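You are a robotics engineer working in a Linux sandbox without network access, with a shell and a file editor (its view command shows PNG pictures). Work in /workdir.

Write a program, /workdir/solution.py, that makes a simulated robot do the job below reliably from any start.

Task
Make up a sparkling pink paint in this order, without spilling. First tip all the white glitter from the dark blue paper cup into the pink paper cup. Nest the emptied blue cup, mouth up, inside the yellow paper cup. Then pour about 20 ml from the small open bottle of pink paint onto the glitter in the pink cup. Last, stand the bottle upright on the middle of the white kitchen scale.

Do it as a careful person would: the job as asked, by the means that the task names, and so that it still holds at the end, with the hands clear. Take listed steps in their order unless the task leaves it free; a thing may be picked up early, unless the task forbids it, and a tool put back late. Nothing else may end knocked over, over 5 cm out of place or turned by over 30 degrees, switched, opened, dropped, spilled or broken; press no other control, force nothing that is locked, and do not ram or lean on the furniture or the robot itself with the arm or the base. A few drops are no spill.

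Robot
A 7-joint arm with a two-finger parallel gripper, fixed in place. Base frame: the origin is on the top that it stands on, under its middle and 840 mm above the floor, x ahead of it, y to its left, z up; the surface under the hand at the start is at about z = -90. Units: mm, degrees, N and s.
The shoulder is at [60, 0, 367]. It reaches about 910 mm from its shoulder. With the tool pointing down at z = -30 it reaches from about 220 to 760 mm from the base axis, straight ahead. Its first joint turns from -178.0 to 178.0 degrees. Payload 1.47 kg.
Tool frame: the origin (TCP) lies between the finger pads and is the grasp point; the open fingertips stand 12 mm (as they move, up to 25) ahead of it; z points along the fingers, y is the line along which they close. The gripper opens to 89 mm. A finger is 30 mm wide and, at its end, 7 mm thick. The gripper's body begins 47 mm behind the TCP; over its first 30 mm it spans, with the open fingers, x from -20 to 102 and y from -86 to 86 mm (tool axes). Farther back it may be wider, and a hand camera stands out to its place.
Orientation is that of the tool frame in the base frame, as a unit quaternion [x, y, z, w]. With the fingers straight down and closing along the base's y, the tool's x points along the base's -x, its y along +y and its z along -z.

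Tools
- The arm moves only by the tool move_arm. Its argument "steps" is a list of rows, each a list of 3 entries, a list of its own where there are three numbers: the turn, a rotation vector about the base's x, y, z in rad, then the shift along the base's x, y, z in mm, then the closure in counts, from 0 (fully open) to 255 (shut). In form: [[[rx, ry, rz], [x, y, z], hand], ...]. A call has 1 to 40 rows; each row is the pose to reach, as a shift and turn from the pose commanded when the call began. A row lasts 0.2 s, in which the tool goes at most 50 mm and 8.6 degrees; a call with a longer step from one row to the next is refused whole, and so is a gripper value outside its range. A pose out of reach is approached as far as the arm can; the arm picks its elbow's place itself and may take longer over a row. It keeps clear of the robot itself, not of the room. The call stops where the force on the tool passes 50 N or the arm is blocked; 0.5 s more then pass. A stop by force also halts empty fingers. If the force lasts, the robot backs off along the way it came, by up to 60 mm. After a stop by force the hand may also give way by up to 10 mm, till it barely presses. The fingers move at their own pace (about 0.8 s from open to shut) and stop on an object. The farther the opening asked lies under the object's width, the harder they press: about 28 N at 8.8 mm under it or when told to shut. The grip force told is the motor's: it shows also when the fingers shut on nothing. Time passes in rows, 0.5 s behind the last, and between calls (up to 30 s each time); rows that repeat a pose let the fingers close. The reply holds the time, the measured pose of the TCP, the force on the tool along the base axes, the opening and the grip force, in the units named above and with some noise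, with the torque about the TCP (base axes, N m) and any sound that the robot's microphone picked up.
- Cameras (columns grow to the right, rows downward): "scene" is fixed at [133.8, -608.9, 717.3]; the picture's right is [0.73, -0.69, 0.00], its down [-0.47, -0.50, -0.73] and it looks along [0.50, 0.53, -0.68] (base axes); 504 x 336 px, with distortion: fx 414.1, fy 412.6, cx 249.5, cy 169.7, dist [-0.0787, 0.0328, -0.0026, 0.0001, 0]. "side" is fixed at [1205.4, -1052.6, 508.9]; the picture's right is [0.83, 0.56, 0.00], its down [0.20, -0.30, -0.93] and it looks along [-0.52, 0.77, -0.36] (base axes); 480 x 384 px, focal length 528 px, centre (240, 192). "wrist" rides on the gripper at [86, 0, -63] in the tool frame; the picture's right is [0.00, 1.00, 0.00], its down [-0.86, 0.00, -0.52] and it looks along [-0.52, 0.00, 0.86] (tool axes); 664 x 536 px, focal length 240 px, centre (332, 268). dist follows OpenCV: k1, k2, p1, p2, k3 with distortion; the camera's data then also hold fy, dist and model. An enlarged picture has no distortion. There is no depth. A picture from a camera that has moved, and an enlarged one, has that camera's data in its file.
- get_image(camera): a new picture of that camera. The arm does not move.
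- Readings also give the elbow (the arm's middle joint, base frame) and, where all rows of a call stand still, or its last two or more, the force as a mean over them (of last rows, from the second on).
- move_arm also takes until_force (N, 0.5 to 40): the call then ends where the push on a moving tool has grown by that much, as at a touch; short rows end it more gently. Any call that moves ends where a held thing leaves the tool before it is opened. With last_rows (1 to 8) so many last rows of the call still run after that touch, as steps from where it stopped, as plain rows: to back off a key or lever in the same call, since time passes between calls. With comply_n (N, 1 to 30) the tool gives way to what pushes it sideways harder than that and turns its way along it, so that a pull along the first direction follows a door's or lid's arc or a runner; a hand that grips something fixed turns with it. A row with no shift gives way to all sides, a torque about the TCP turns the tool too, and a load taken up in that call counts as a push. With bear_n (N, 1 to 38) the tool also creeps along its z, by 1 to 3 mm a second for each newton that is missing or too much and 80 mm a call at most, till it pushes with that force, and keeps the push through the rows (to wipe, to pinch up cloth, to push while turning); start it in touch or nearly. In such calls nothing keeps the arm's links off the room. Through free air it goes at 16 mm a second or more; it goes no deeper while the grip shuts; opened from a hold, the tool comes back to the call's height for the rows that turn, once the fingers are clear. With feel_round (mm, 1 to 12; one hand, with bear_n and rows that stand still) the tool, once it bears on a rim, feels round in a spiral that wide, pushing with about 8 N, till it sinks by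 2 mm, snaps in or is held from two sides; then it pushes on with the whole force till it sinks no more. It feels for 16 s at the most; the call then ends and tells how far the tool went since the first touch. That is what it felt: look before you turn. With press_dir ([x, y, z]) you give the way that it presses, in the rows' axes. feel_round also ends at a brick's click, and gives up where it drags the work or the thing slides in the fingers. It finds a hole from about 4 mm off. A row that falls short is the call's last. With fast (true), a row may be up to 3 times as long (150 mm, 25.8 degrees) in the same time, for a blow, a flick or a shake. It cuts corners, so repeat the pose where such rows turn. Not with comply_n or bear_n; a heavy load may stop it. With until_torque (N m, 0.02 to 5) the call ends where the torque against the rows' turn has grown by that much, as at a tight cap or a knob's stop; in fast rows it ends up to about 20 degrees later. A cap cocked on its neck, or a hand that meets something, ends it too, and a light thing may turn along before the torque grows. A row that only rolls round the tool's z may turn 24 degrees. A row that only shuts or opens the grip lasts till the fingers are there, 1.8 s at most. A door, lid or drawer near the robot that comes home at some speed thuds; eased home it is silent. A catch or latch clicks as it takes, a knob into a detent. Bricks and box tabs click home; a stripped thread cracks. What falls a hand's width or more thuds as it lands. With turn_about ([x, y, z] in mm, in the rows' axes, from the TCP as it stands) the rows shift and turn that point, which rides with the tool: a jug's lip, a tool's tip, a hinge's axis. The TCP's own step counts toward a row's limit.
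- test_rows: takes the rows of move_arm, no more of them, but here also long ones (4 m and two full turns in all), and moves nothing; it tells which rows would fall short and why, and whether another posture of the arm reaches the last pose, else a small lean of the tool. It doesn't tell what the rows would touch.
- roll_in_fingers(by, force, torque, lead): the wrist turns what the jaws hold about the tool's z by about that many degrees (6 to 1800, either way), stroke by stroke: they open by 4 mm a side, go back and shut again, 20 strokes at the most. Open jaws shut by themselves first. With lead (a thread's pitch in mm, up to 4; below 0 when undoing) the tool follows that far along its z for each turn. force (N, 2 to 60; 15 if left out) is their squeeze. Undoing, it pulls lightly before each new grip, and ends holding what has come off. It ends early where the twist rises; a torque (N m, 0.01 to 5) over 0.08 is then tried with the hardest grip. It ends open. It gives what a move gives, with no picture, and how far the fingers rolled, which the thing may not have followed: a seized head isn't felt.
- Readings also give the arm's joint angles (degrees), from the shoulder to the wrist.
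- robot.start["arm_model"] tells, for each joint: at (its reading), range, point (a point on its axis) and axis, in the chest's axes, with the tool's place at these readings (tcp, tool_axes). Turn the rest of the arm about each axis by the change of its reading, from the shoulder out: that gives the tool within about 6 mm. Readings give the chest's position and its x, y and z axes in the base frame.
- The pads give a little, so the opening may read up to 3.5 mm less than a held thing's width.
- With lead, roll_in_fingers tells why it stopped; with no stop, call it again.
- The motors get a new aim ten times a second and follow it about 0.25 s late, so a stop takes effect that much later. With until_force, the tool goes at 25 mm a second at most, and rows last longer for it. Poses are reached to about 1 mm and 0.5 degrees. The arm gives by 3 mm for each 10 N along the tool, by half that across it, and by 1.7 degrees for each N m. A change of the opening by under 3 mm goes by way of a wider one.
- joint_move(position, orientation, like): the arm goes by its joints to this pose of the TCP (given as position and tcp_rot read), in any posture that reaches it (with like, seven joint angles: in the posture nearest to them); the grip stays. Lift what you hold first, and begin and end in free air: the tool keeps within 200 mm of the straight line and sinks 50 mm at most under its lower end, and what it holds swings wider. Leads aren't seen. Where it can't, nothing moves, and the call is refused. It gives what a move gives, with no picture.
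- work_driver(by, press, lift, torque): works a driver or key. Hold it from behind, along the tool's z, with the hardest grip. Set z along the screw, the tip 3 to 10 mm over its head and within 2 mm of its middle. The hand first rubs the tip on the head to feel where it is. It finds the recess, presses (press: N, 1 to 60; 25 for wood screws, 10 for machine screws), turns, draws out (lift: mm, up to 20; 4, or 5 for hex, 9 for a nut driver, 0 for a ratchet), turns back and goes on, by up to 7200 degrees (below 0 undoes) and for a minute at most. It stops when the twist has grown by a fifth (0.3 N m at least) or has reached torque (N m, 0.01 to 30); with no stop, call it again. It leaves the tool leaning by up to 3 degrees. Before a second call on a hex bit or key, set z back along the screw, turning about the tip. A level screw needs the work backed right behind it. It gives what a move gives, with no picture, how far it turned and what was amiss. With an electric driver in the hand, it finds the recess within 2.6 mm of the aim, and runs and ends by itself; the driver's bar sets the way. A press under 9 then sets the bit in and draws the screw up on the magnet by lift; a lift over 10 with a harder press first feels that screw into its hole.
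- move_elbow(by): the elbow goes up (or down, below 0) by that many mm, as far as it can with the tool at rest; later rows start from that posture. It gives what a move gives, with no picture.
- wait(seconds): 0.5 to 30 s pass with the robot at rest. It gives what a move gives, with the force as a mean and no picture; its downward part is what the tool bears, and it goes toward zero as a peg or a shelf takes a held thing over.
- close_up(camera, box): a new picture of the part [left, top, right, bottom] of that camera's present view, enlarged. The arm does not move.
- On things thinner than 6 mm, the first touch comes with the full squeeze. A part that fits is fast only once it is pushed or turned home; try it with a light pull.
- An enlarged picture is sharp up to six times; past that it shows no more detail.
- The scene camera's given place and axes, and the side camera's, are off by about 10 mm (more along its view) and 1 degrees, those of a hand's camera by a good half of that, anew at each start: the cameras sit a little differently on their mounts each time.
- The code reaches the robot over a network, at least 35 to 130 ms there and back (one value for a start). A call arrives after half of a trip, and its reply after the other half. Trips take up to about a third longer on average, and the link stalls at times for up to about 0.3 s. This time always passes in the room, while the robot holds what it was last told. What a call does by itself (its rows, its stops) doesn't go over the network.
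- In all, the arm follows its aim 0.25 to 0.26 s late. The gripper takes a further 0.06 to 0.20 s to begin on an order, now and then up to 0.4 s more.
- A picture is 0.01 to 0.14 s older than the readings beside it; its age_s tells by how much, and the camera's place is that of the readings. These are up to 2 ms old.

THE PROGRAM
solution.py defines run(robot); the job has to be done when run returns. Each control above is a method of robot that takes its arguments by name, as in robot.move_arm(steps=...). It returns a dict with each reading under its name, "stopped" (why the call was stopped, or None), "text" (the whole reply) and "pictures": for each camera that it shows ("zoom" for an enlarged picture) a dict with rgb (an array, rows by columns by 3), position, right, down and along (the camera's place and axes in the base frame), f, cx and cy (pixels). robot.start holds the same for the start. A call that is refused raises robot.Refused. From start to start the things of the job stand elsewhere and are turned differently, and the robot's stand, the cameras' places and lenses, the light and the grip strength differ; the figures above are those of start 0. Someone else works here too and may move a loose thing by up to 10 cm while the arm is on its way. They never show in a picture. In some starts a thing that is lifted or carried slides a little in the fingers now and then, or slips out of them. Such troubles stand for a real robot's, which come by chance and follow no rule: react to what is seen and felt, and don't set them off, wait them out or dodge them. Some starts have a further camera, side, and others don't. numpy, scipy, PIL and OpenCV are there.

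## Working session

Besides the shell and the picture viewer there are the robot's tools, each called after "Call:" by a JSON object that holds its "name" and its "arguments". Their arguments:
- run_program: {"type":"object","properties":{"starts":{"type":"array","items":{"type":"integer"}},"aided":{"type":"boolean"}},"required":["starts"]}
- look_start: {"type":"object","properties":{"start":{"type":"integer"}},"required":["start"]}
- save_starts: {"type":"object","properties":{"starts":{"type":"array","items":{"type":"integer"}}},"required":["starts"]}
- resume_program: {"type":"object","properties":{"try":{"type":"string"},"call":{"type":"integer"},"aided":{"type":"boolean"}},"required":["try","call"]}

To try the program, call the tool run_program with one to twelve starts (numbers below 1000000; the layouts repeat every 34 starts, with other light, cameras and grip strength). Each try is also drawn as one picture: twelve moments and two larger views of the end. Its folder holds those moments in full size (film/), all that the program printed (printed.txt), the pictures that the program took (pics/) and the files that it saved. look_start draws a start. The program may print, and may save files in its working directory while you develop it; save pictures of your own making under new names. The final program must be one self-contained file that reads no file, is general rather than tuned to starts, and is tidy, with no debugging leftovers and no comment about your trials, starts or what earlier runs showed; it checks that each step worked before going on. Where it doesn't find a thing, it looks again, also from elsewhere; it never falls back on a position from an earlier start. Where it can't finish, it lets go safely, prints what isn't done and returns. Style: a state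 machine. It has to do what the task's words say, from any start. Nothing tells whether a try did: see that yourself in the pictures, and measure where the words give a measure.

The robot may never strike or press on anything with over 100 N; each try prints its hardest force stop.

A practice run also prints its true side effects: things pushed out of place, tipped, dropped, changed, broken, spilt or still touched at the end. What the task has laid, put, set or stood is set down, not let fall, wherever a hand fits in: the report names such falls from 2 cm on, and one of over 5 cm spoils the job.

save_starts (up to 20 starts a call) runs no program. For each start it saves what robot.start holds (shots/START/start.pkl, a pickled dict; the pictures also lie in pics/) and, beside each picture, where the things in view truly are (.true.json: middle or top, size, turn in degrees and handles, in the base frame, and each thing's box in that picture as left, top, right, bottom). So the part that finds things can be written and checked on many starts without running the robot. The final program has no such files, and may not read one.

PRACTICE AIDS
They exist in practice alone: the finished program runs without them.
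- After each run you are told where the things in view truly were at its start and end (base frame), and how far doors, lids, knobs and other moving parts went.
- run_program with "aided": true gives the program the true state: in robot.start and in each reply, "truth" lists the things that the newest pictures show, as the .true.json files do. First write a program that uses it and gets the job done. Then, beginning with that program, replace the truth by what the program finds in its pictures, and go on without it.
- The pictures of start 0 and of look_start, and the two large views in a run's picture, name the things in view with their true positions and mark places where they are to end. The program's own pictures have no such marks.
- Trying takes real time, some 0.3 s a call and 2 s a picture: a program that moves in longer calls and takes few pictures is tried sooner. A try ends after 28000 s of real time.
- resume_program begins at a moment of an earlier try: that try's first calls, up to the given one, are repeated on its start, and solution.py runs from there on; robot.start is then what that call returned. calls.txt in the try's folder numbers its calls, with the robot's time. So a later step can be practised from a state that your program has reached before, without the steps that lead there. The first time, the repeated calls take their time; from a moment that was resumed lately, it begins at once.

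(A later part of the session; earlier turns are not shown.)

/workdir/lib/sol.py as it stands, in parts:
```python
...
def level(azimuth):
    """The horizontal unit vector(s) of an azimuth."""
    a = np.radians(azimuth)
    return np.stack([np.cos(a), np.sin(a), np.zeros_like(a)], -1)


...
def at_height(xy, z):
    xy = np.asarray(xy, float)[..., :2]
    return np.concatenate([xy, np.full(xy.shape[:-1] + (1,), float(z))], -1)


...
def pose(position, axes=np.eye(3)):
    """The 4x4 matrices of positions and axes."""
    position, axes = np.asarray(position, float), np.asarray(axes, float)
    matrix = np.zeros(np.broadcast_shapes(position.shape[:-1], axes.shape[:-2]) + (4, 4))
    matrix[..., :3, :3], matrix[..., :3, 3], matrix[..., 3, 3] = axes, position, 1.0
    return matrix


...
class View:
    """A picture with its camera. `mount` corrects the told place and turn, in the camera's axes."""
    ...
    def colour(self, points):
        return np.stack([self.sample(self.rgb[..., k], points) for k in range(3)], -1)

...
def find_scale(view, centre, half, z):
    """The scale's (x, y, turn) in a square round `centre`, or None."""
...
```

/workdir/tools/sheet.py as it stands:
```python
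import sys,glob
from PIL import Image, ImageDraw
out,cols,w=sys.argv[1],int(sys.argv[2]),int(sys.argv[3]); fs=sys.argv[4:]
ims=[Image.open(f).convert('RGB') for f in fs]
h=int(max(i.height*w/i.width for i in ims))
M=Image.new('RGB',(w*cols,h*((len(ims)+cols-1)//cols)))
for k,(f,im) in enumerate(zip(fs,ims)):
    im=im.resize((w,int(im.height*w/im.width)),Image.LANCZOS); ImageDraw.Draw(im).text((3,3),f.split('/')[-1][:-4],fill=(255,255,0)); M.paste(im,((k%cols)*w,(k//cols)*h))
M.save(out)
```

Call:
{"name": "run_program", "arguments": {"starts": [24,25,26,27,28,29,30,31,32,33]}}

```text
start 24: the program ran to its end; ended at 171 s after 128 calls; force stops 0; side effects: none; picture: runs/037_start24/film.png
truly, at the start (base frame, mm): paper cup middle [750.0, 274.0, -54.0], turned 48.0 degrees; paper cup middle [524.0, 558.0, -54.0], turned -143.0 degrees; paper cup middle [320.0, 473.0, -54.0], turned 28.0 degrees; paint bottle middle [559.0, 405.0, -46.0], turned -55.0 degrees; kitchen scale pan top [433.0, 338.0, -72.0], turned 45.0 degrees; lamp plug middle [278.0, 684.0, 70.0], turned 45.0 degrees; sponge middle [191.0, 134.0, 16.0]
truly, at the end (base frame, mm): paper cup middle [320.0, 473.0, -30.0], turned 95.0 degrees; paper cup middle [524.0, 558.0, -54.0], turned -143.0 degrees; paper cup middle [320.0, 473.0, -54.0], turned 27.0 degrees; paint bottle middle [433.0, 336.0, -28.0], turned 8.0 degrees; kitchen scale pan top [433.0, 338.0, -72.0], turned 45.0 degrees; sponge middle [191.0, 134.0, 16.0]; kitchen scale middle [446.0, 325.0, -81.0], turned 45.0 degrees; kitchen scale tare button middle [545.0, 303.0, -71.0], slid to -0.0 (shut 0.0, open 2.0); cotton rag middle [14.0, 5.0, 3.0], its own corners [[10.0, -175.0, 3.0], [184.0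, -13.0, 4.0], [22.0, 167.0, 3.0], [-152.0, 6.0, 5.0]], 100% lying open
truly, parts that move: kitchen scale tare button slides from 0 (shut) to 2 (open) mm: -0 at the start, -0 to -0 on the way, -0 at the end; lamp button slides from 0 (shut) to 3 (open) mm: -0 at the start, -0 to -0 on the way, -0 at the end
The pink cup holds 19.2 ml of paint.
The bottle stands 1 mm from the middle of the pan.
The job is done.

start 25: the program ran to its end; ended at 181 s after 128 calls; force stops 0; side effects: none; picture: runs/037_start25/film.png
truly, at the start (base frame, mm): paper cup middle [280.0, 657.0, -54.0], turned -100.0 degrees; paper cup middle [51.0, 730.0, -54.0], turned -110.0 degrees; paper cup middle [-16.0, 618.0, -54.0], turned 114.0 degrees; paint bottle middle [465.0, 402.0, -46.0], turned 151.0 degrees; kitchen scale pan top [254.0, 408.0, -72.0], turned 90.0 degrees; lamp plug middle [-238.0, 630.0, 70.0], turned 90.0 degrees; sponge middle [90.0, 180.0, 16.0]
truly, at the end (base frame, mm): paper cup middle [-16.0, 618.0, -30.0], turned -66.0 degrees; paper cup middle [51.0, 730.0, -54.0], turned -110.0 degrees; paper cup middle [-16.0, 618.0, -54.0], turned 114.0 degrees; paint bottle middle [252.0, 407.0, -28.0], turned 148.0 degrees; kitchen scale pan top [254.0, 408.0, -72.0], turned 90.0 degrees; sponge middle [90.0, 180.0, 16.0]; kitchen scale middle [272.0, 408.0, -81.0], turned 90.0 degrees; kitchen scale tare button middle [358.0, 463.0, -71.0], slid to -0.0 (shut 0.0, open 2.0); cotton rag middle [56.0, -36.0, 3.0], its own corners [[181.0, -167.0, 3.0], [189.0, 71.0, 4.0], [-52.0, 83.0, 3.0], [-62.0, -153.0, 5.0]], 100% lying open
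truly, parts that move: kitchen scale tare button slides from 0 (shut) to 2 (open) mm: -0 at the start, -0 to -0 on the way, -0 at the end; tool drawer slides from 0 (shut) to 310 (open) mm: 0 at the start, 0 to 0 on the way, 0 at the end; lamp button slides from 0 (shut) to 3 (open) mm: -0 at the start, -0 to -0 on the way, -0 at the end
The pink cup holds 20.0 ml of paint.
The bottle stands 1 mm from the middle of the pan.
The job is done.

start 26: the program ran to its end; ended at 165 s after 129 calls; force stops 0; side effects: none; picture: runs/037_start26/film.png
truly, at the start (base frame, mm): paper cup middle [493.0, 418.0, -54.0], turned 7.0 degrees; paper cup middle [551.0, 483.0, -54.0], turned -43.0 degrees; paper cup middle [462.0, 578.0, -54.0], turned -74.0 degrees; paint bottle middle [475.0, 226.0, -46.0], turned -63.0 degrees; kitchen scale pan top [327.0, 320.0, -72.0], turned 45.0 degrees; lamp plug middle [278.0, 684.0, 70.0], turned 45.0 degrees; sponge middle [191.0, 134.0, 16.0]; kitchen scale middle [340.0, 308.0, -81.0], turned 45.0 degrees
truly, at the end (base frame, mm): paper cup middle [462.0, 578.0, -30.0], turned 16.0 degrees; paper cup middle [551.0, 483.0, -54.0], turned -43.0 degrees; paper cup middle [462.0, 578.0, -54.0], turned -74.0 degrees; paint bottle middle [327.0, 321.0, -28.0], turned 90.0 degrees; kitchen scale pan top [327.0, 320.0, -72.0], turned 45.0 degrees; sponge middle [191.0, 134.0, 16.0]; kitchen scale middle [340.0, 308.0, -81.0], turned 45.0 degrees; kitchen scale tare button middle [440.0, 286.0, -71.0], slid to -0.0 (shut 0.0, open 2.0); cotton rag middle [14.0, 5.0, 3.0], its own corners [[10.0, -175.0, 3.0], [184.0, -13.0, 4.0], [22.0, 167.0, 3.0], [-152.0, 6.0, 5.0]], 100% lying open
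truly, parts that move: kitchen scale tare button slides from 0 (shut) to 2 (open) mm: -0 at the start, -0 to -0 on the way, -0 at the end; lamp button slides from 0 (shut) to 3 (open) mm: -0 at the start, -0 to -0 on the way, -0 at the end
TAKE_CUP: stopped in row 15: the held thing left the tool; the commanded pose is now the measured one
The pink cup holds 17.4 ml of paint.
The bottle stands 2 mm from the middle of the pan.
The job is done.

start 27: the program ran to its end; ended at 167 s after 130 calls; force stops 0; side effects: none; picture: runs/037_start27/film.png
truly, at the start (base frame, mm): paper cup middle [643.0, 124.0, -54.0], turned -124.0 degrees; paper cup middle [541.0, 292.0, -54.0], turned -125.0 degrees; paper cup middle [390.0, 504.0, -54.0], turned -84.0 degrees; paint bottle middle [586.0, 195.0, -46.0], turned -70.0 degrees; kitchen scale pan top [428.0, 149.0, -72.0], turned 45.0 degrees; lamp plug middle [242.0, 649.0, 70.0], turned 45.0 degrees; sponge middle [156.0, 99.0, 16.0]
truly, at the end (base frame, mm): paper cup middle [390.0, 504.0, -30.0], turned -129.0 degrees; paper cup middle [541.0, 292.0, -54.0], turned -125.0 degrees; paper cup middle [390.0, 504.0, -54.0], turned -84.0 degrees; paint bottle middle [429.0, 147.0, -28.0], turned -177.0 degrees; kitchen scale pan top [428.0, 149.0, -72.0], turned 45.0 degrees; sponge middle [156.0, 99.0, 16.0]; kitchen scale middle [441.0, 136.0, -81.0], turned 45.0 degrees; lamp plug middle [242.0, 649.0, 70.0], turned 45.0 degrees; kitchen scale tare button middle [540.0, 114.0, -71.0], slid to -0.0 (shut 0.0, open 2.0); lamp cord middle [345.0, 663.0, -65.0]
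truly, parts that move: kitchen scale tare button slides from 0 (shut) to 2 (open) mm: -0 at the start, -0 to -0 on the way, -0 at the end; tool drawer slides from 0 (shut) to 310 (open) mm: 0 at the start, 0 to 0 on the way, 0 at the end; lamp button slides from 0 (shut) to 3 (open) mm: -0 at the start, -0 to -0 on the way, -0 at the end
The pink cup holds 16.1 ml of paint.
The bottle stands 4 mm from the middle of the pan.
The job is done.

start 28: the program ran to its end; ended at 206 s after 153 calls; force stops 0; side effects: none; picture: runs/037_start28/film.png
truly, at the start (base frame, mm): paper cup middle [781.0, 203.0, -54.0], turned -66.0 degrees; paper cup middle [605.0, 329.0, -54.0], turned 141.0 degrees; paper cup middle [351.0, 445.0, -54.0], turned -23.0 degrees; paint bottle middle [636.0, 160.0, -46.0], turned -166.0 degrees; kitchen scale pan top [425.0, 152.0, -72.0], turned 45.0 degrees; kitchen scale tare button middle [537.0, 117.0, -71.0], slid to -0.0 (shut 0.0, open 2.0); kitchen scale middle [438.0, 139.0, -81.0], turned 45.0 degrees; sponge middle [156.0, 99.0, 16.0]
truly, at the end (base frame, mm): paper cup middle [351.0, 445.0, -30.0], turned -23.0 degrees; paper cup middle [605.0, 329.0, -54.0], turned 141.0 degrees; paper cup middle [351.0, 445.0, -54.0], turned -23.0 degrees; paint bottle middle [423.0, 153.0, -28.0], turned -89.0 degrees; kitchen scale pan top [425.0, 152.0, -72.0], turned 45.0 degrees; sponge middle [156.0, 99.0, 16.0]; kitchen scale middle [438.0, 139.0, -81.0], turned 45.0 degrees; kitchen scale tare button middle [537.0, 117.0, -71.0], slid to -0.0 (shut 0.0, open 2.0); cotton rag middle [-21.0, -30.0, 3.0], its own corners [[-25.0, -211.0, 3.0], [149.0, -48.0, 4.0], [-13.0, 131.0, 3.0], [-188.0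, -29.0, 5.0]], 100% lying open
truly, parts that move: kitchen scale tare button slides from 0 (shut) to 2 (open) mm: -0 at the start, -0 to -0 on the way, -0 at the end; lamp button slides from 0 (shut) to 3 (open) mm: -0 at the start, -0 to -0 on the way, -0 at the end
TAKE_BOTTLE: the bottle is not seen to sit firmly in the fingers
The pink cup holds 19.6 ml of paint.
The bottle stands 1 mm from the middle of the pan.
The job is done.

start 29: the program ran to its end; ended at 176 s after 130 calls; force stops 0; side effects: none; picture: runs/037_start29/film.png
truly, at the start (base frame, mm): paper cup middle [699.0, -259.0, -54.0], turned 56.0 degrees; paper cup middle [680.0, -129.0, -54.0], turned -175.0 degrees; paper cup middle [473.0, 81.0, -54.0], turned -44.0 degrees; paint bottle middle [561.0, -300.0, -46.0], turned 130.0 degrees; kitchen scale pan top [408.0, -79.0, -72.0], turned 0.0 degrees; lamp plug middle [630.0, 238.0, 70.0], turned 0.0 degrees; kitchen scale middle [408.0, -97.0, -81.0], turned 0.0 degrees; sponge middle [180.0, -90.0, 16.0]; kitchen scale tare button middle [463.0, -183.0, -71.0], slid to -0.0 (shut 0.0, open 2.0)
truly, at the end (base frame, mm): paper cup middle [473.0, 83.0, -31.0], turned 158.0 degrees; paper cup middle [680.0, -129.0, -54.0], turned -175.0 degrees; paper cup middle [473.0, 83.0, -54.0], turned -45.0 degrees; paint bottle middle [408.0, -78.0, -28.0], turned -148.0 degrees; kitchen scale pan top [408.0, -79.0, -72.0], turned 0.0 degrees; sponge middle [180.0, -90.0, 16.0]; kitchen scale tare button middle [463.0, -183.0, -71.0], slid to -0.0 (shut 0.0, open 2.0); kitchen scale middle [408.0, -97.0, -81.0], turned 0.0 degrees; cotton rag middle [-36.0, -56.0, 3.0], its own corners [[-167.0, -181.0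, 3.0], [71.0, -189.0, 4.0], [83.0, 52.0, 3.0], [-153.0, 62.0, 5.0]], 100% lying open
truly, parts that move: kitchen scale tare button slides from 0 (shut) to 2 (open) mm: -0 at the start, -0 to -0 on the way, -0 at the end; lamp button slides from 0 (shut) to 3 (open) mm: -0 at the start, -0 to -0 on the way, -0 at the end
The pink cup holds 18.7 ml of paint.
The bottle stands 3 mm from the middle of the pan.
The job is done.

start 30: the program ran to its end; ended at 179 s after 128 calls; force stops 0; side effects: none; picture: runs/037_start30/film.png
truly, at the start (base frame, mm): paper cup middle [694.0, 143.0, -54.0], turned -72.0 degrees; paper cup middle [615.0, 349.0, -54.0], turned -96.0 degrees; paper cup middle [357.0, 457.0, -54.0], turned 148.0 degrees; paint bottle middle [543.0, -21.0, -46.0], turned 41.0 degrees; kitchen scale pan top [388.0, 189.0, -72.0], turned 45.0 degrees; kitchen scale tare button middle [500.0, 155.0, -71.0], slid to -0.0 (shut 0.0, open 2.0); kitchen scale middle [400.0, 177.0, -81.0], turned 45.0 degrees; sponge middle [156.0, 99.0, 16.0]
truly, at the end (base frame, mm): paper cup middle [358.0, 459.0, -28.0], turned -28.0 degrees; paper cup middle [615.0, 349.0, -54.0], turned -96.0 degrees; paper cup middle [358.0, 459.0, -54.0], turned 149.0 degrees; paint bottle middle [387.0, 188.0, -28.0], turned 59.0 degrees; kitchen scale pan top [388.0, 189.0, -72.0], turned 45.0 degrees; sponge middle [156.0, 99.0, 16.0]; kitchen scale middle [400.0, 177.0, -81.0], turned 45.0 degrees; lamp plug middle [242.0, 649.0, 70.0], turned 45.0 degrees; kitchen scale tare button middle [500.0, 155.0, -71.0], slid to -0.0 (shut 0.0, open 2.0); lamp cord middle [345.0, 663.0, -65.0]; cotton rag middle [-21.0, -30.0, 3.0], its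 own corners [[-25.0, -211.0, 3.0], [149.0, -48.0, 4.0], [-13.0, 131.0, 3.0], [-188.0, -29.0, 5.0]], 100% lying open
truly, parts that move: kitchen scale tare button slides from 0 (shut) to 2 (open) mm: -0 at the start, -0 to -0 on the way, -0 at the end; tool drawer slides from 0 (shut) to 310 (open) mm: 0 at the start, 0 to 0 on the way, 0 at the end; lamp button slides from 0 (shut) to 3 (open) mm: -0 at the start, -0 to -0 on the way, -0 at the end
The pink cup holds 19.6 ml of paint.
The bottle stands 3 mm from the middle of the pan.
The job is done.

start 31: the program ran to its end; ended at 175 s after 128 calls; force stops 0; side effects: none; picture: runs/037_start31/film.png
truly, at the start (base frame, mm): paper cup middle [553.0, -312.0, -54.0], turned -147.0 degrees; paper cup middle [695.0, -66.0, -54.0], turned 26.0 degrees; paper cup middle [654.0, 75.0, -54.0], turned -65.0 degrees; paint bottle middle [420.0, -381.0, -46.0], turned -70.0 degrees; kitchen scale pan top [446.0, -117.0, -72.0], turned 0.0 degrees; sponge middle [180.0, -90.0, 16.0]; cotton rag middle [-36.0, -56.0, 3.0], its own corners [[-167.0, -181.0, 3.0], [71.0, -189.0, 4.0], [83.0, 52.0, 3.0], [-153.0, 62.0, 5.0]], 100% lying open
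truly, at the end (base frame, mm): paper cup middle [655.0, 75.0, -30.0], turned -109.0 degrees; paper cup middle [695.0, -66.0, -54.0], turned 27.0 degrees; paper cup middle [655.0, 75.0, -54.0], turned -64.0 degrees; paint bottle middle [446.0, -118.0, -28.0], turned -55.0 degrees; kitchen scale pan top [446.0, -117.0, -72.0], turned 0.0 degrees; sponge middle [180.0, -90.0, 16.0]; kitchen scale middle [446.0, -135.0, -81.0], turned 0.0 degrees; kitchen scale tare button middle [501.0, -221.0, -71.0], slid to -0.0 (shut 0.0, open 2.0); lamp plug middle [630.0, 238.0, 70.0], turned 0.0 degrees; cotton rag middle [-36.0, -56.0, 3.0], its own corners [[-167.0, -181.0, 3.0], [71.0, -189.0, 4.0], [83.0, 52.0, 3.0], [-153.0, 62.0, 5.0]], 100% lying open
truly, parts that move: kitchen scale tare button slides from 0 (shut) to 2 (open) mm: -0 at the start, -0 to -0 on the way, -0 at the end; lamp button slides from 0 (shut) to 3 (open) mm: -0 at the start, -0 to -0 on the way, -0 at the end
The pink cup holds 20.0 ml of paint.
The bottle stands 2 mm from the middle of the pan.
The job is done.

start 32: the program ran to its end; ended at 181 s after 128 calls; force stops 0; side effects: none; picture: runs/037_start32/film.png
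truly, at the start (base frame, mm): paper cup middle [780.0, -379.0, -54.0], turned -55.0 degrees; paper cup middle [635.0, -133.0, -54.0], turned 10.0 degrees; paper cup middle [567.0, 98.0, -54.0], turned 96.0 degrees; paint bottle middle [450.0, -471.0, -46.0], turned -107.0 degrees; kitchen scale pan top [408.0, -180.0, -72.0], turned 0.0 degrees; sponge middle [180.0, -90.0, 16.0]; kitchen scale middle [408.0, -198.0, -81.0], turned 0.0 degrees; kitchen scale tare button middle [463.0, -284.0, -71.0], slid to -0.0 (shut 0.0, open 2.0)
truly, at the end (base frame, mm): paper cup middle [567.0, 98.0, -30.0], turned -17.0 degrees; paper cup middle [635.0, -133.0, -54.0], turned 10.0 degrees; paper cup middle [567.0, 98.0, -54.0], turned 96.0 degrees; paint bottle middle [407.0, -179.0, -28.0], turned -122.0 degrees; kitchen scale pan top [408.0, -180.0, -72.0], turned 0.0 degrees; sponge middle [180.0, -90.0, 16.0]; kitchen scale middle [408.0, -198.0, -81.0], turned 0.0 degrees; kitchen scale tare button middle [463.0, -284.0, -71.0], slid to -0.0 (shut 0.0, open 2.0); cotton rag middle [-36.0, -56.0, 3.0], its own corners [[-167.0, -181.0, 3.0], [71.0, -189.0, 4.0], [83.0, 52.0, 3.0], [-153.0, 62.0, 5.0]], 100% lying open; lamp plug middle [630.0, 238.0, 70.0], turned 0.0 degrees
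truly, parts that move: kitchen scale tare button slides from 0 (shut) to 2 (open) mm: -0 at the start, -0 to -0 on the way, -0 at the end; lamp button slides from 0 (shut) to 3 (open) mm: -0 at the start, -0 to -0 on the way, -0 at the end
The pink cup holds 17.8 ml of paint.
The bottle stands 0 mm from the middle of the pan.
The job is done.

start 33: the program ran to its end; ended at 169 s after 128 calls; force stops 0; side effects: none; picture: runs/037_start33/film.png
truly, at the start (base frame, mm): paper cup middle [420.0, -566.0, -54.0], turned -55.0 degrees; paper cup middle [510.0, -535.0, -54.0], turned -132.0 degrees; paper cup middle [499.0, -296.0, -54.0], turned 70.0 degrees; paint bottle middle [304.0, -566.0, -46.0], turned 66.0 degrees; kitchen scale pan top [338.0, -362.0, -72.0], turned -45.0 degrees; lamp plug middle [684.0, -206.0, 70.0], turned -45.0 degrees; sponge middle [134.0, -120.0, 16.0]
truly, at the end (base frame, mm): paper cup middle [500.0, -296.0, -31.0], turned -66.0 degrees; paper cup middle [510.0, -535.0, -54.0], turned -132.0 degrees; paper cup middle [500.0, -296.0, -54.0], turned 69.0 degrees; paint bottle middle [338.0, -361.0, -28.0], turned 147.0 degrees; kitchen scale pan top [338.0, -362.0, -72.0], turned -45.0 degrees; sponge middle [134.0, -120.0, 16.0]; kitchen scale middle [325.0, -375.0, -81.0], turned -45.0 degrees; lamp plug middle [684.0, -206.0, 70.0], turned -45.0 degrees; kitchen scale tare button middle [304.0, -474.0, -71.0], slid to -0.0 (shut 0.0, open 2.0); lamp cord middle [699.0, -309.0, -65.0]
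truly, parts that move: kitchen scale tare button slides from 0 (shut) to 2 (open) mm: -0 at the start, -0 to -0 on the way, -0 at the end; lamp button slides from 0 (shut) to 3 (open) mm: -0 at the start, -0 to -0 on the way, -0 at the end; tool drawer slides from 0 (shut) to 310 (open) mm: 0 at the start, 0 to 0 on the way, 0 at the end
The pink cup holds 20.5 ml of paint.
The bottle stands 0 mm from the middle of the pan.
The job is done.
```

```bash
cd /workdir; ls runs/037_start24 runs/037_start24/film; ls runs/037_start24/pics | tr '\n' ' '; cat tools/grams.py; f=$(ls runs/037_start24/pics/*wrist.json | tail -1); cat $f; tail -12 runs/037_start24/calls.txt | cut -c1-200
```

```text
runs/037_start24:
calls.txt
film
film.png
pics
printed.txt
solution.py

runs/037_start24/film:
00_0s.png
01_13s.png
02_29s.png
03_48s.png
04_60s.png
05_71s.png
06_90s.png
07_101s.png
08_115s.png
09_137s.png
10_155s.png
11_171s.png
000_scene.json 000_scene.png 000_side.json 000_side.png 000_wrist.json 000_wrist.png 001_wrist.json 001_wrist.png 005_wrist.json 005_wrist.png 007_wrist.json 007_wrist.png 010_wrist.json 010_wrist.png 013_wrist.json 013_wrist.png 017_wrist.json 017_wrist.png 020_wrist.json 020_wrist.png 029_wrist.json 029_wrist.png 033_wrist.json 033_wrist.png 035_wrist.json 035_wrist.png 043_wrist.json 043_wrist.png 046_wrist.json 046_wrist.png 047_zoom.json 047_zoom.png 052_wrist.json 052_wrist.png 063_wrist.json 063_wrist.png 064_zoom.json 064_zoom.png 067_wrist.json 067_wrist.png 068_zoom.json 068_zoom.png 072_wrist.json 072_wrist.png 073_zoom.json 073_zoom.png 076_wrist.json 076_wrist.png 077_zoom.json 077_zoom.png 079_wrist.json 079_wrist.png 083_wrist.json 083_wrist.png 084_zoom.json 084_zoom.png 090_wrist.json 090_wrist.png 098_wrist.json 098_wrist.png 102_wrist.json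 102_wrist.png 104_wrist.json 104_wrist.png 111_wrist.json 111_wrist.png 115_wrist.json 115_wrist.png 116_zoom.json 116_zoom.png 121_wrist.json 121_wrist.png 130_wrist.json 130_wrist.png 131_zoom.json 131_zoom.png 135_wrist.json 135_wrist.png 138_wrist.json 138_wrist.png 140_wrist.json 140_wrist.png 148_wrist.json 148_wrist.png 151_wrist.json 151_wrist.png import sys,glob,re; sys.path.insert(0,'/workdir/lib')
import numpy as np, sol as S, spy
from PIL import Image, ImageDraw
ims=[]
for d in sum((sorted(glob.glob(f'runs/{a}_start*'),key=lambda d:int(d.split('start')[1])) for a in sys.argv[1:]),[]):
    run=d[5:]; P=[p for p in spy.load(run) if p['ctx'].startswith('check_bottle') and p['cam']=='wrist']
    if not P: continue
    ml=re.findall(r'holds ([\d.]+)',open(d+'/printed.txt').read()); row=[]
    for p in P[-2:]:
        v=spy.view(run,p); pose=S.find_scale(v,p['things']['scale'],100,p['tz']+18)
        if pose is None: row.append(np.zeros((80,150,3))); continue
        u,w=np.meshgrid(np.linspace(-37,37,150),np.linspace(-66,-106,80))
        row.append(np.nan_to_num(v.colour(S.at_height(pose,p['tz']+18)+u[...,None]*S.level(pose[2])+w[...,None]*S.level(pose[2]+90))))
    im=Image.fromarray(np.hstack(row).clip(0,255).astype(np.uint8)); ImageDraw.Draw(im).text((2,1),f"{run} {ml[-1:]}",fill=(255,0,0)); ims.append(im)
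M=Image.new('RGB',(1200,80*((len(ims)+3)//4)))
for k,im in enumerate(ims): M.paste(im,(k%4*300,k//4*80))
M.save('view/a.png')
{"position": [366.5, 237.4, 250.3], "right": [0.8385, -0.5451, -0.0042], "down": [-0.5441, -0.8365, -0.0652], "along": [0.0321, 0.0569, -0.9979], "f": 240.4, "cx": 332.0, "cy": 268.0, "age_s": 0.046}117 159.6 s move_arm
118 159.7 s get_image
119 160.8 s move_arm
120 164.1 s move_arm
121 165.4 s move_arm
122 167.0 s move_arm
123 167.1 s test_rows
124 169.3 s move_arm
125 169.3 s get_image
126 169.8 s test_rows
127 171.2 s move_arm
128 171.3 s get_image
```

View /workdir/runs/037_start27/film.png

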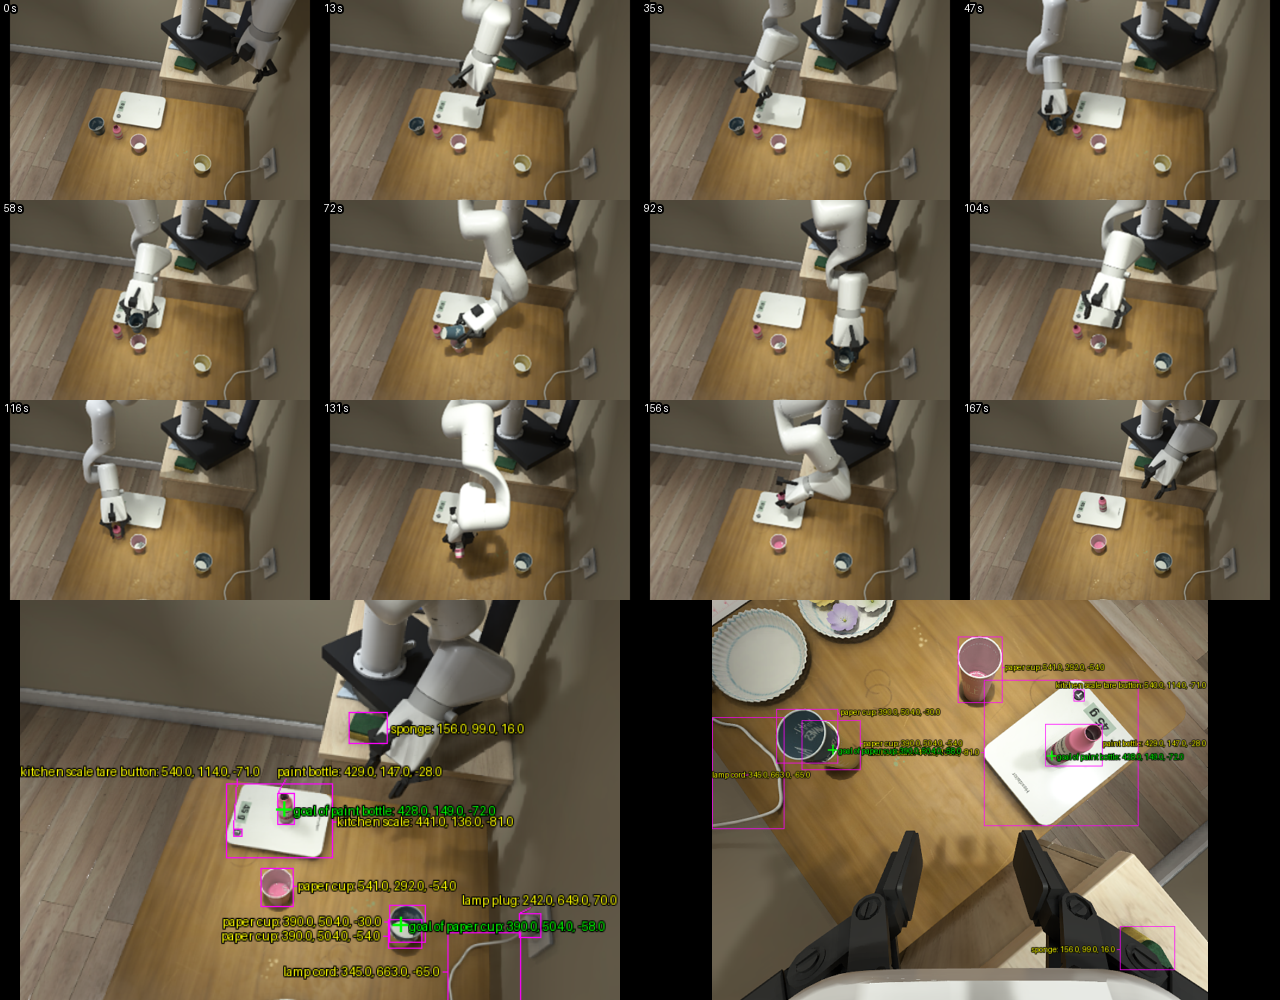

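```bash
cd /workdir; cat > tools/verify.py <<'E'
import sys,glob,re,json; sys.path.insert(0,'/workdir/lib')
import numpy as np, sol as S, cv2
from PIL import Image, ImageDraw
def load(f): 
    d=json.load(open(f[:-4]+'.json')); d['rgb']=np.array(Image.open(f).convert('RGB')); return d
rows=[]
for d in sum((sorted(glob.glob(f'runs/{a}_start*'),key=lambda d:int(d.split('start')[1])) for a in sys.argv[1:]),[]):
    ml=re.findall(r'holds ([\d.]+)',open(d+'/printed.txt').read()); disp=[]
    for f in sorted(glob.glob(d+'/pics/*_wrist.png'))[-2:]:
        v=S.View(load(f)); pose=S.find_scale(v,v.place,400,-72.)
        if pose is None: disp.append(np.zeros((80,150,3))); continue
        u,w=np.meshgrid(np.linspace(-37,37,150),np.linspace(-66,-106,80))
        disp.append(np.nan_to_num(v.colour(S.at_height(pose,-72.)+u[...,None]*S.level(pose[2])+w[...,None]*S.level(pose[2]+90))))
    Z=[load(f) for f in sorted(glob.glob(d+'/pics/*_zoom.png'))]; Z=[z for z in Z if z['position'][2]<450]
    tiles=[np.vstack(disp).clip(0,255).astype(np.uint8)]+[cv2.resize(z['rgb'],(198,160),interpolation=cv2.INTER_AREA) for z in (Z[0],Z[1],Z[-1])]
    im=Image.fromarray(np.hstack(tiles)); ImageDraw.Draw(im).text((2,1),f"{d[5:]} {ml}",fill=(255,0,0)); rows.append(im)
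M=Image.new('RGB',(744*2,160*((len(rows)+1)//2)))
for k,im in enumerate(rows): M.paste(im,(k%2*744,k//2*160))
M.save('view/a.png')
E
python3 tools/verify.py 037; python3 tools/sheet.py view/b.png 4 440 $(for d in runs/037_start*; do ls $d/film/11_*; done)
```

```text
(no output)
```

View /workdir/view/a.png

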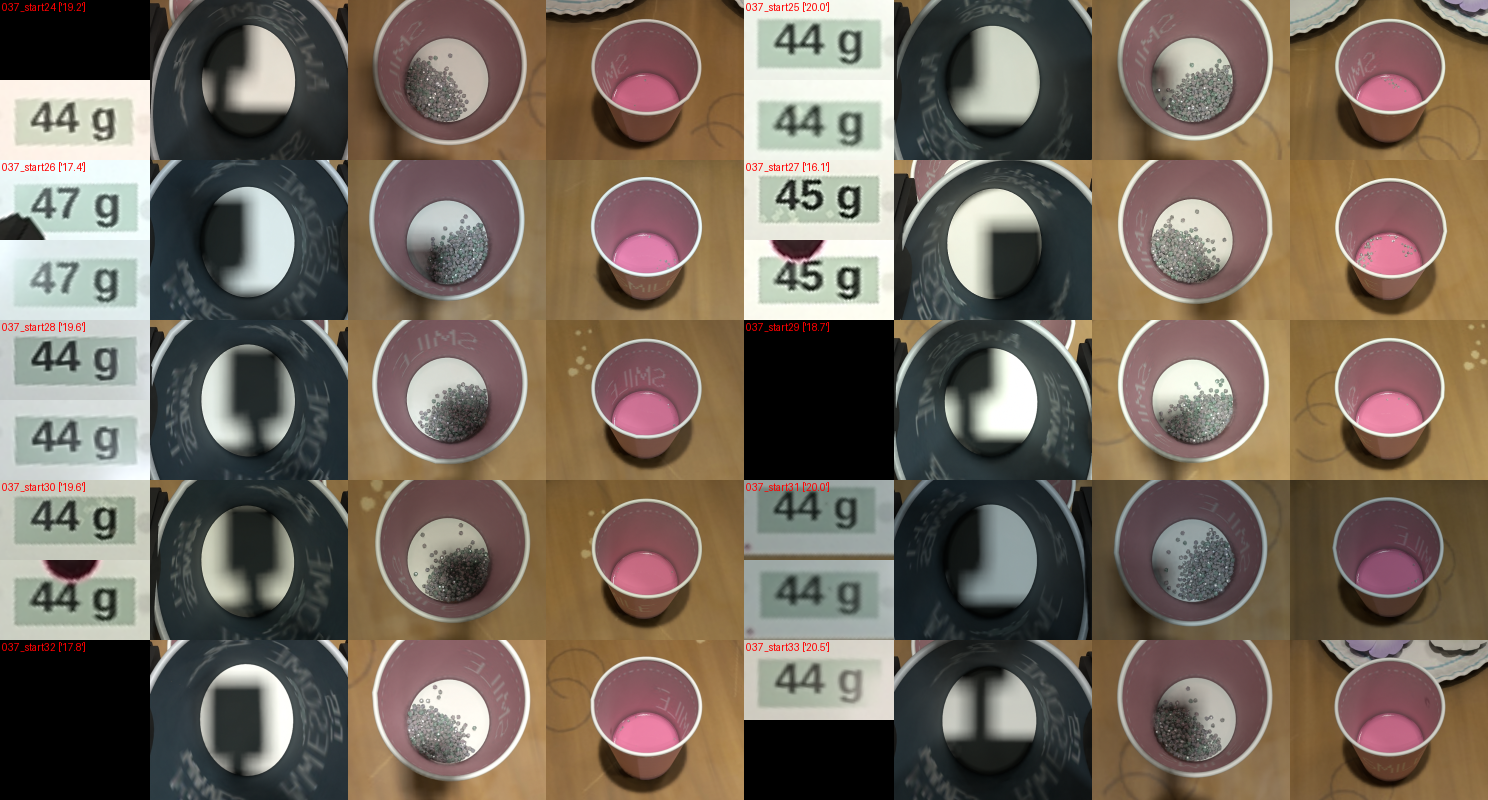

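View /workdir/view/b.png

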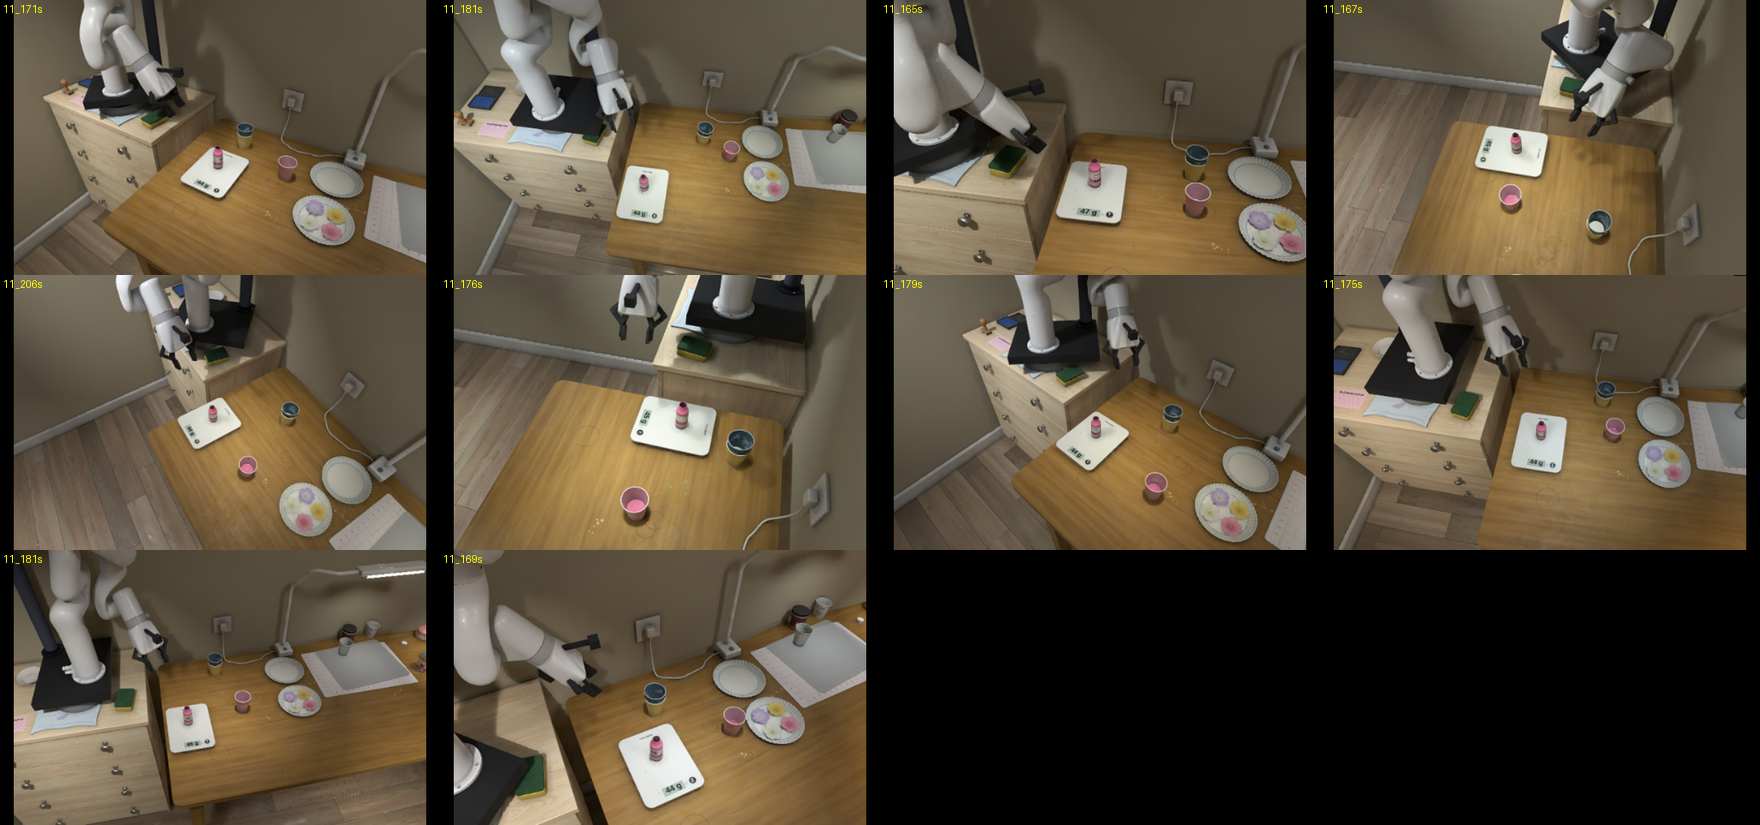

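```bash
cd /workdir; ls runs/037_start26/pics/*wrist.png | sed -n 10,16p; ls runs/037_start28/pics/*wrist.png | sed -n 22,34p; grep -n "" runs/037_start26/calls.txt | sed -n 28,44p | cut -c1-120; python3 tools/sheet.py view/a.png 3 600 $(ls runs/037_start29/pics/*wrist.png | tail -1) $(ls runs/037_start32/pics/*wrist.png | tail -1) $(ls runs/037_start26/pics/*wrist.png | sed -n 11,12p) $(ls runs/037_start28/pics/*wrist.png | sed -n 25,26p)
```

```text
runs/037_start26/pics/032_wrist.png
runs/037_start26/pics/035_wrist.png
runs/037_start26/pics/042_wrist.png
runs/037_start26/pics/046_wrist.png
runs/037_start26/pics/052_wrist.png
runs/037_start26/pics/062_wrist.png
runs/037_start26/pics/066_wrist.png
runs/037_start28/pics/099_wrist.png
runs/037_start28/pics/102_wrist.png
runs/037_start28/pics/105_wrist.png
runs/037_start28/pics/112_wrist.png
runs/037_start28/pics/113_wrist.png
runs/037_start28/pics/128_wrist.png
runs/037_start28/pics/131_wrist.png
runs/037_start28/pics/133_wrist.png
runs/037_start28/pics/140_wrist.png
runs/037_start28/pics/144_wrist.png
runs/037_start28/pics/149_wrist.png
runs/037_start28/pics/159_wrist.png
runs/037_start28/pics/163_wrist.png
28:28 39.0 s move_arm
29:29 39.0 s get_image
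30:30 39.9 s move_arm
31:31 41.2 s move_arm
32:32 42.3 s wait
33:33 43.3 s wait
34:34 46.9 s move_arm
35:35 46.9 s get_image
36:36 48.2 s move_arm
37:37 48.3 s test_rows
38:38 49.1 s move_arm
39:39 49.1 s get_image
40:40 50.0 s close_up
41:41 50.5 s test_rows
42:42 51.7 s move_arm
43:43 55.0 s move_arm
44:44 55.0 s get_image
```

View /workdir/view/a.png

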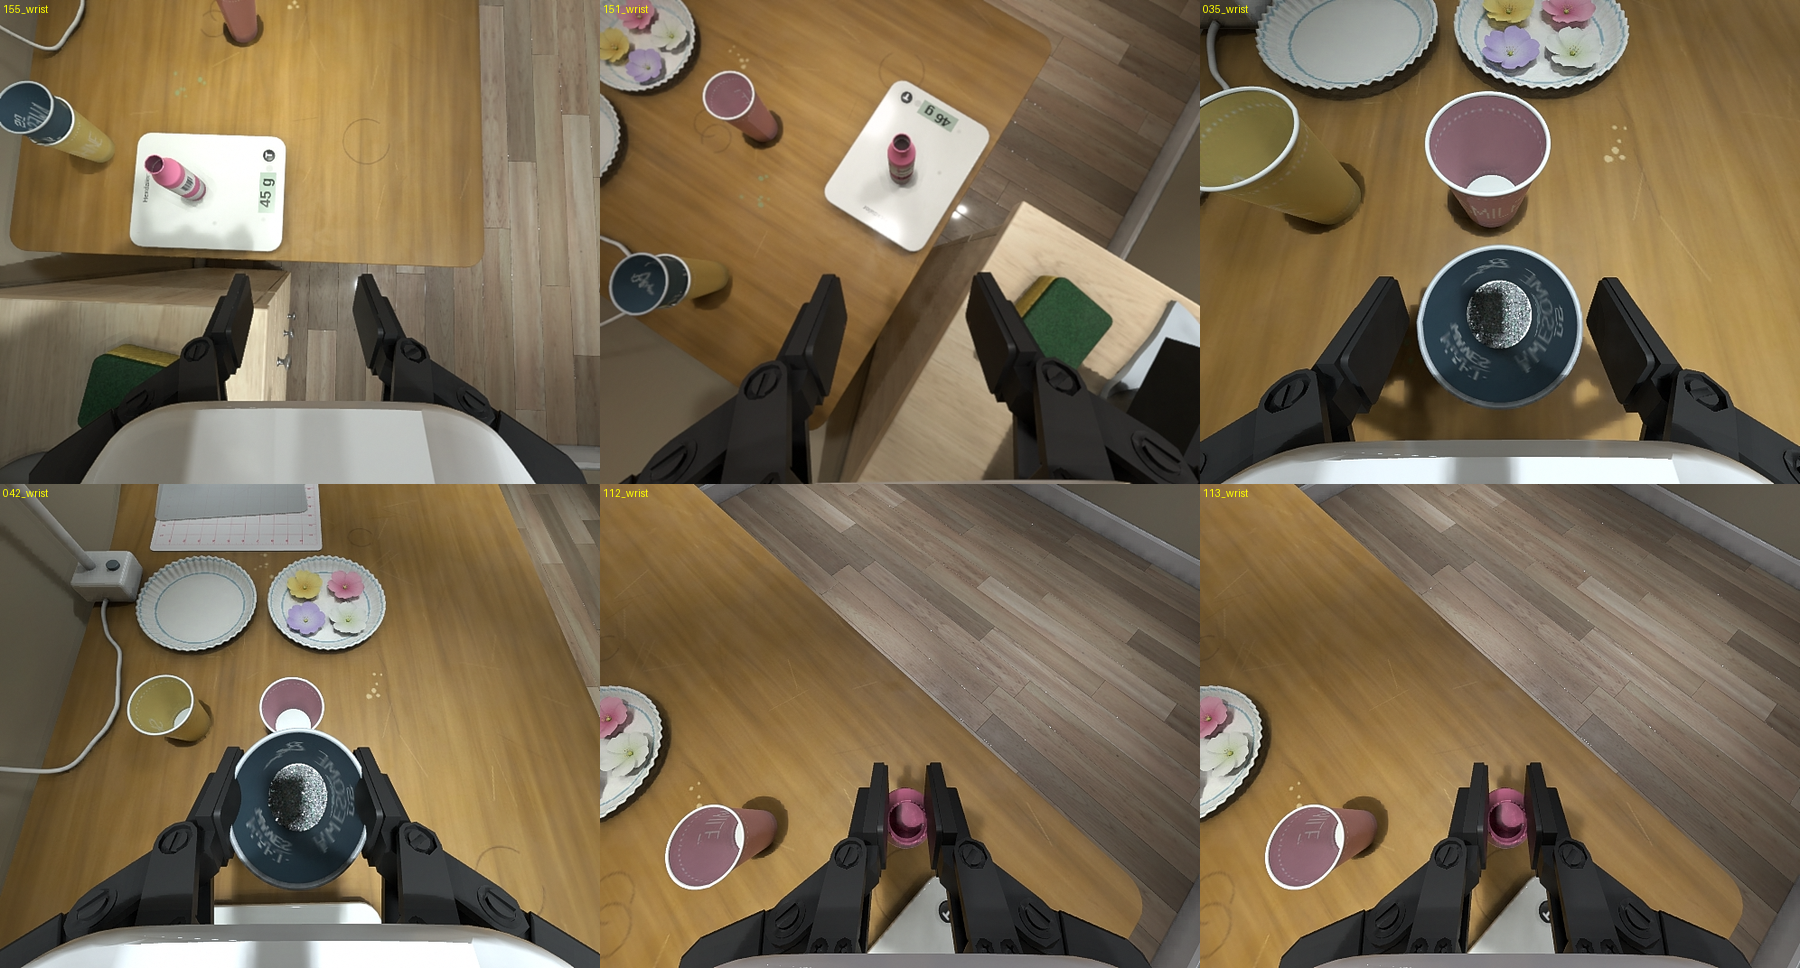

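```bash
cd /workdir; for d in runs/037_start*; do cmp solution.py $d/solution.py || echo DIFF $d; done; python3 -m py_compile solution.py && echo ok; grep -n "#" solution.py | grep -i "start [0-9]\|trial\|debug\|todo\|earlier run"
```

```text
ok
```

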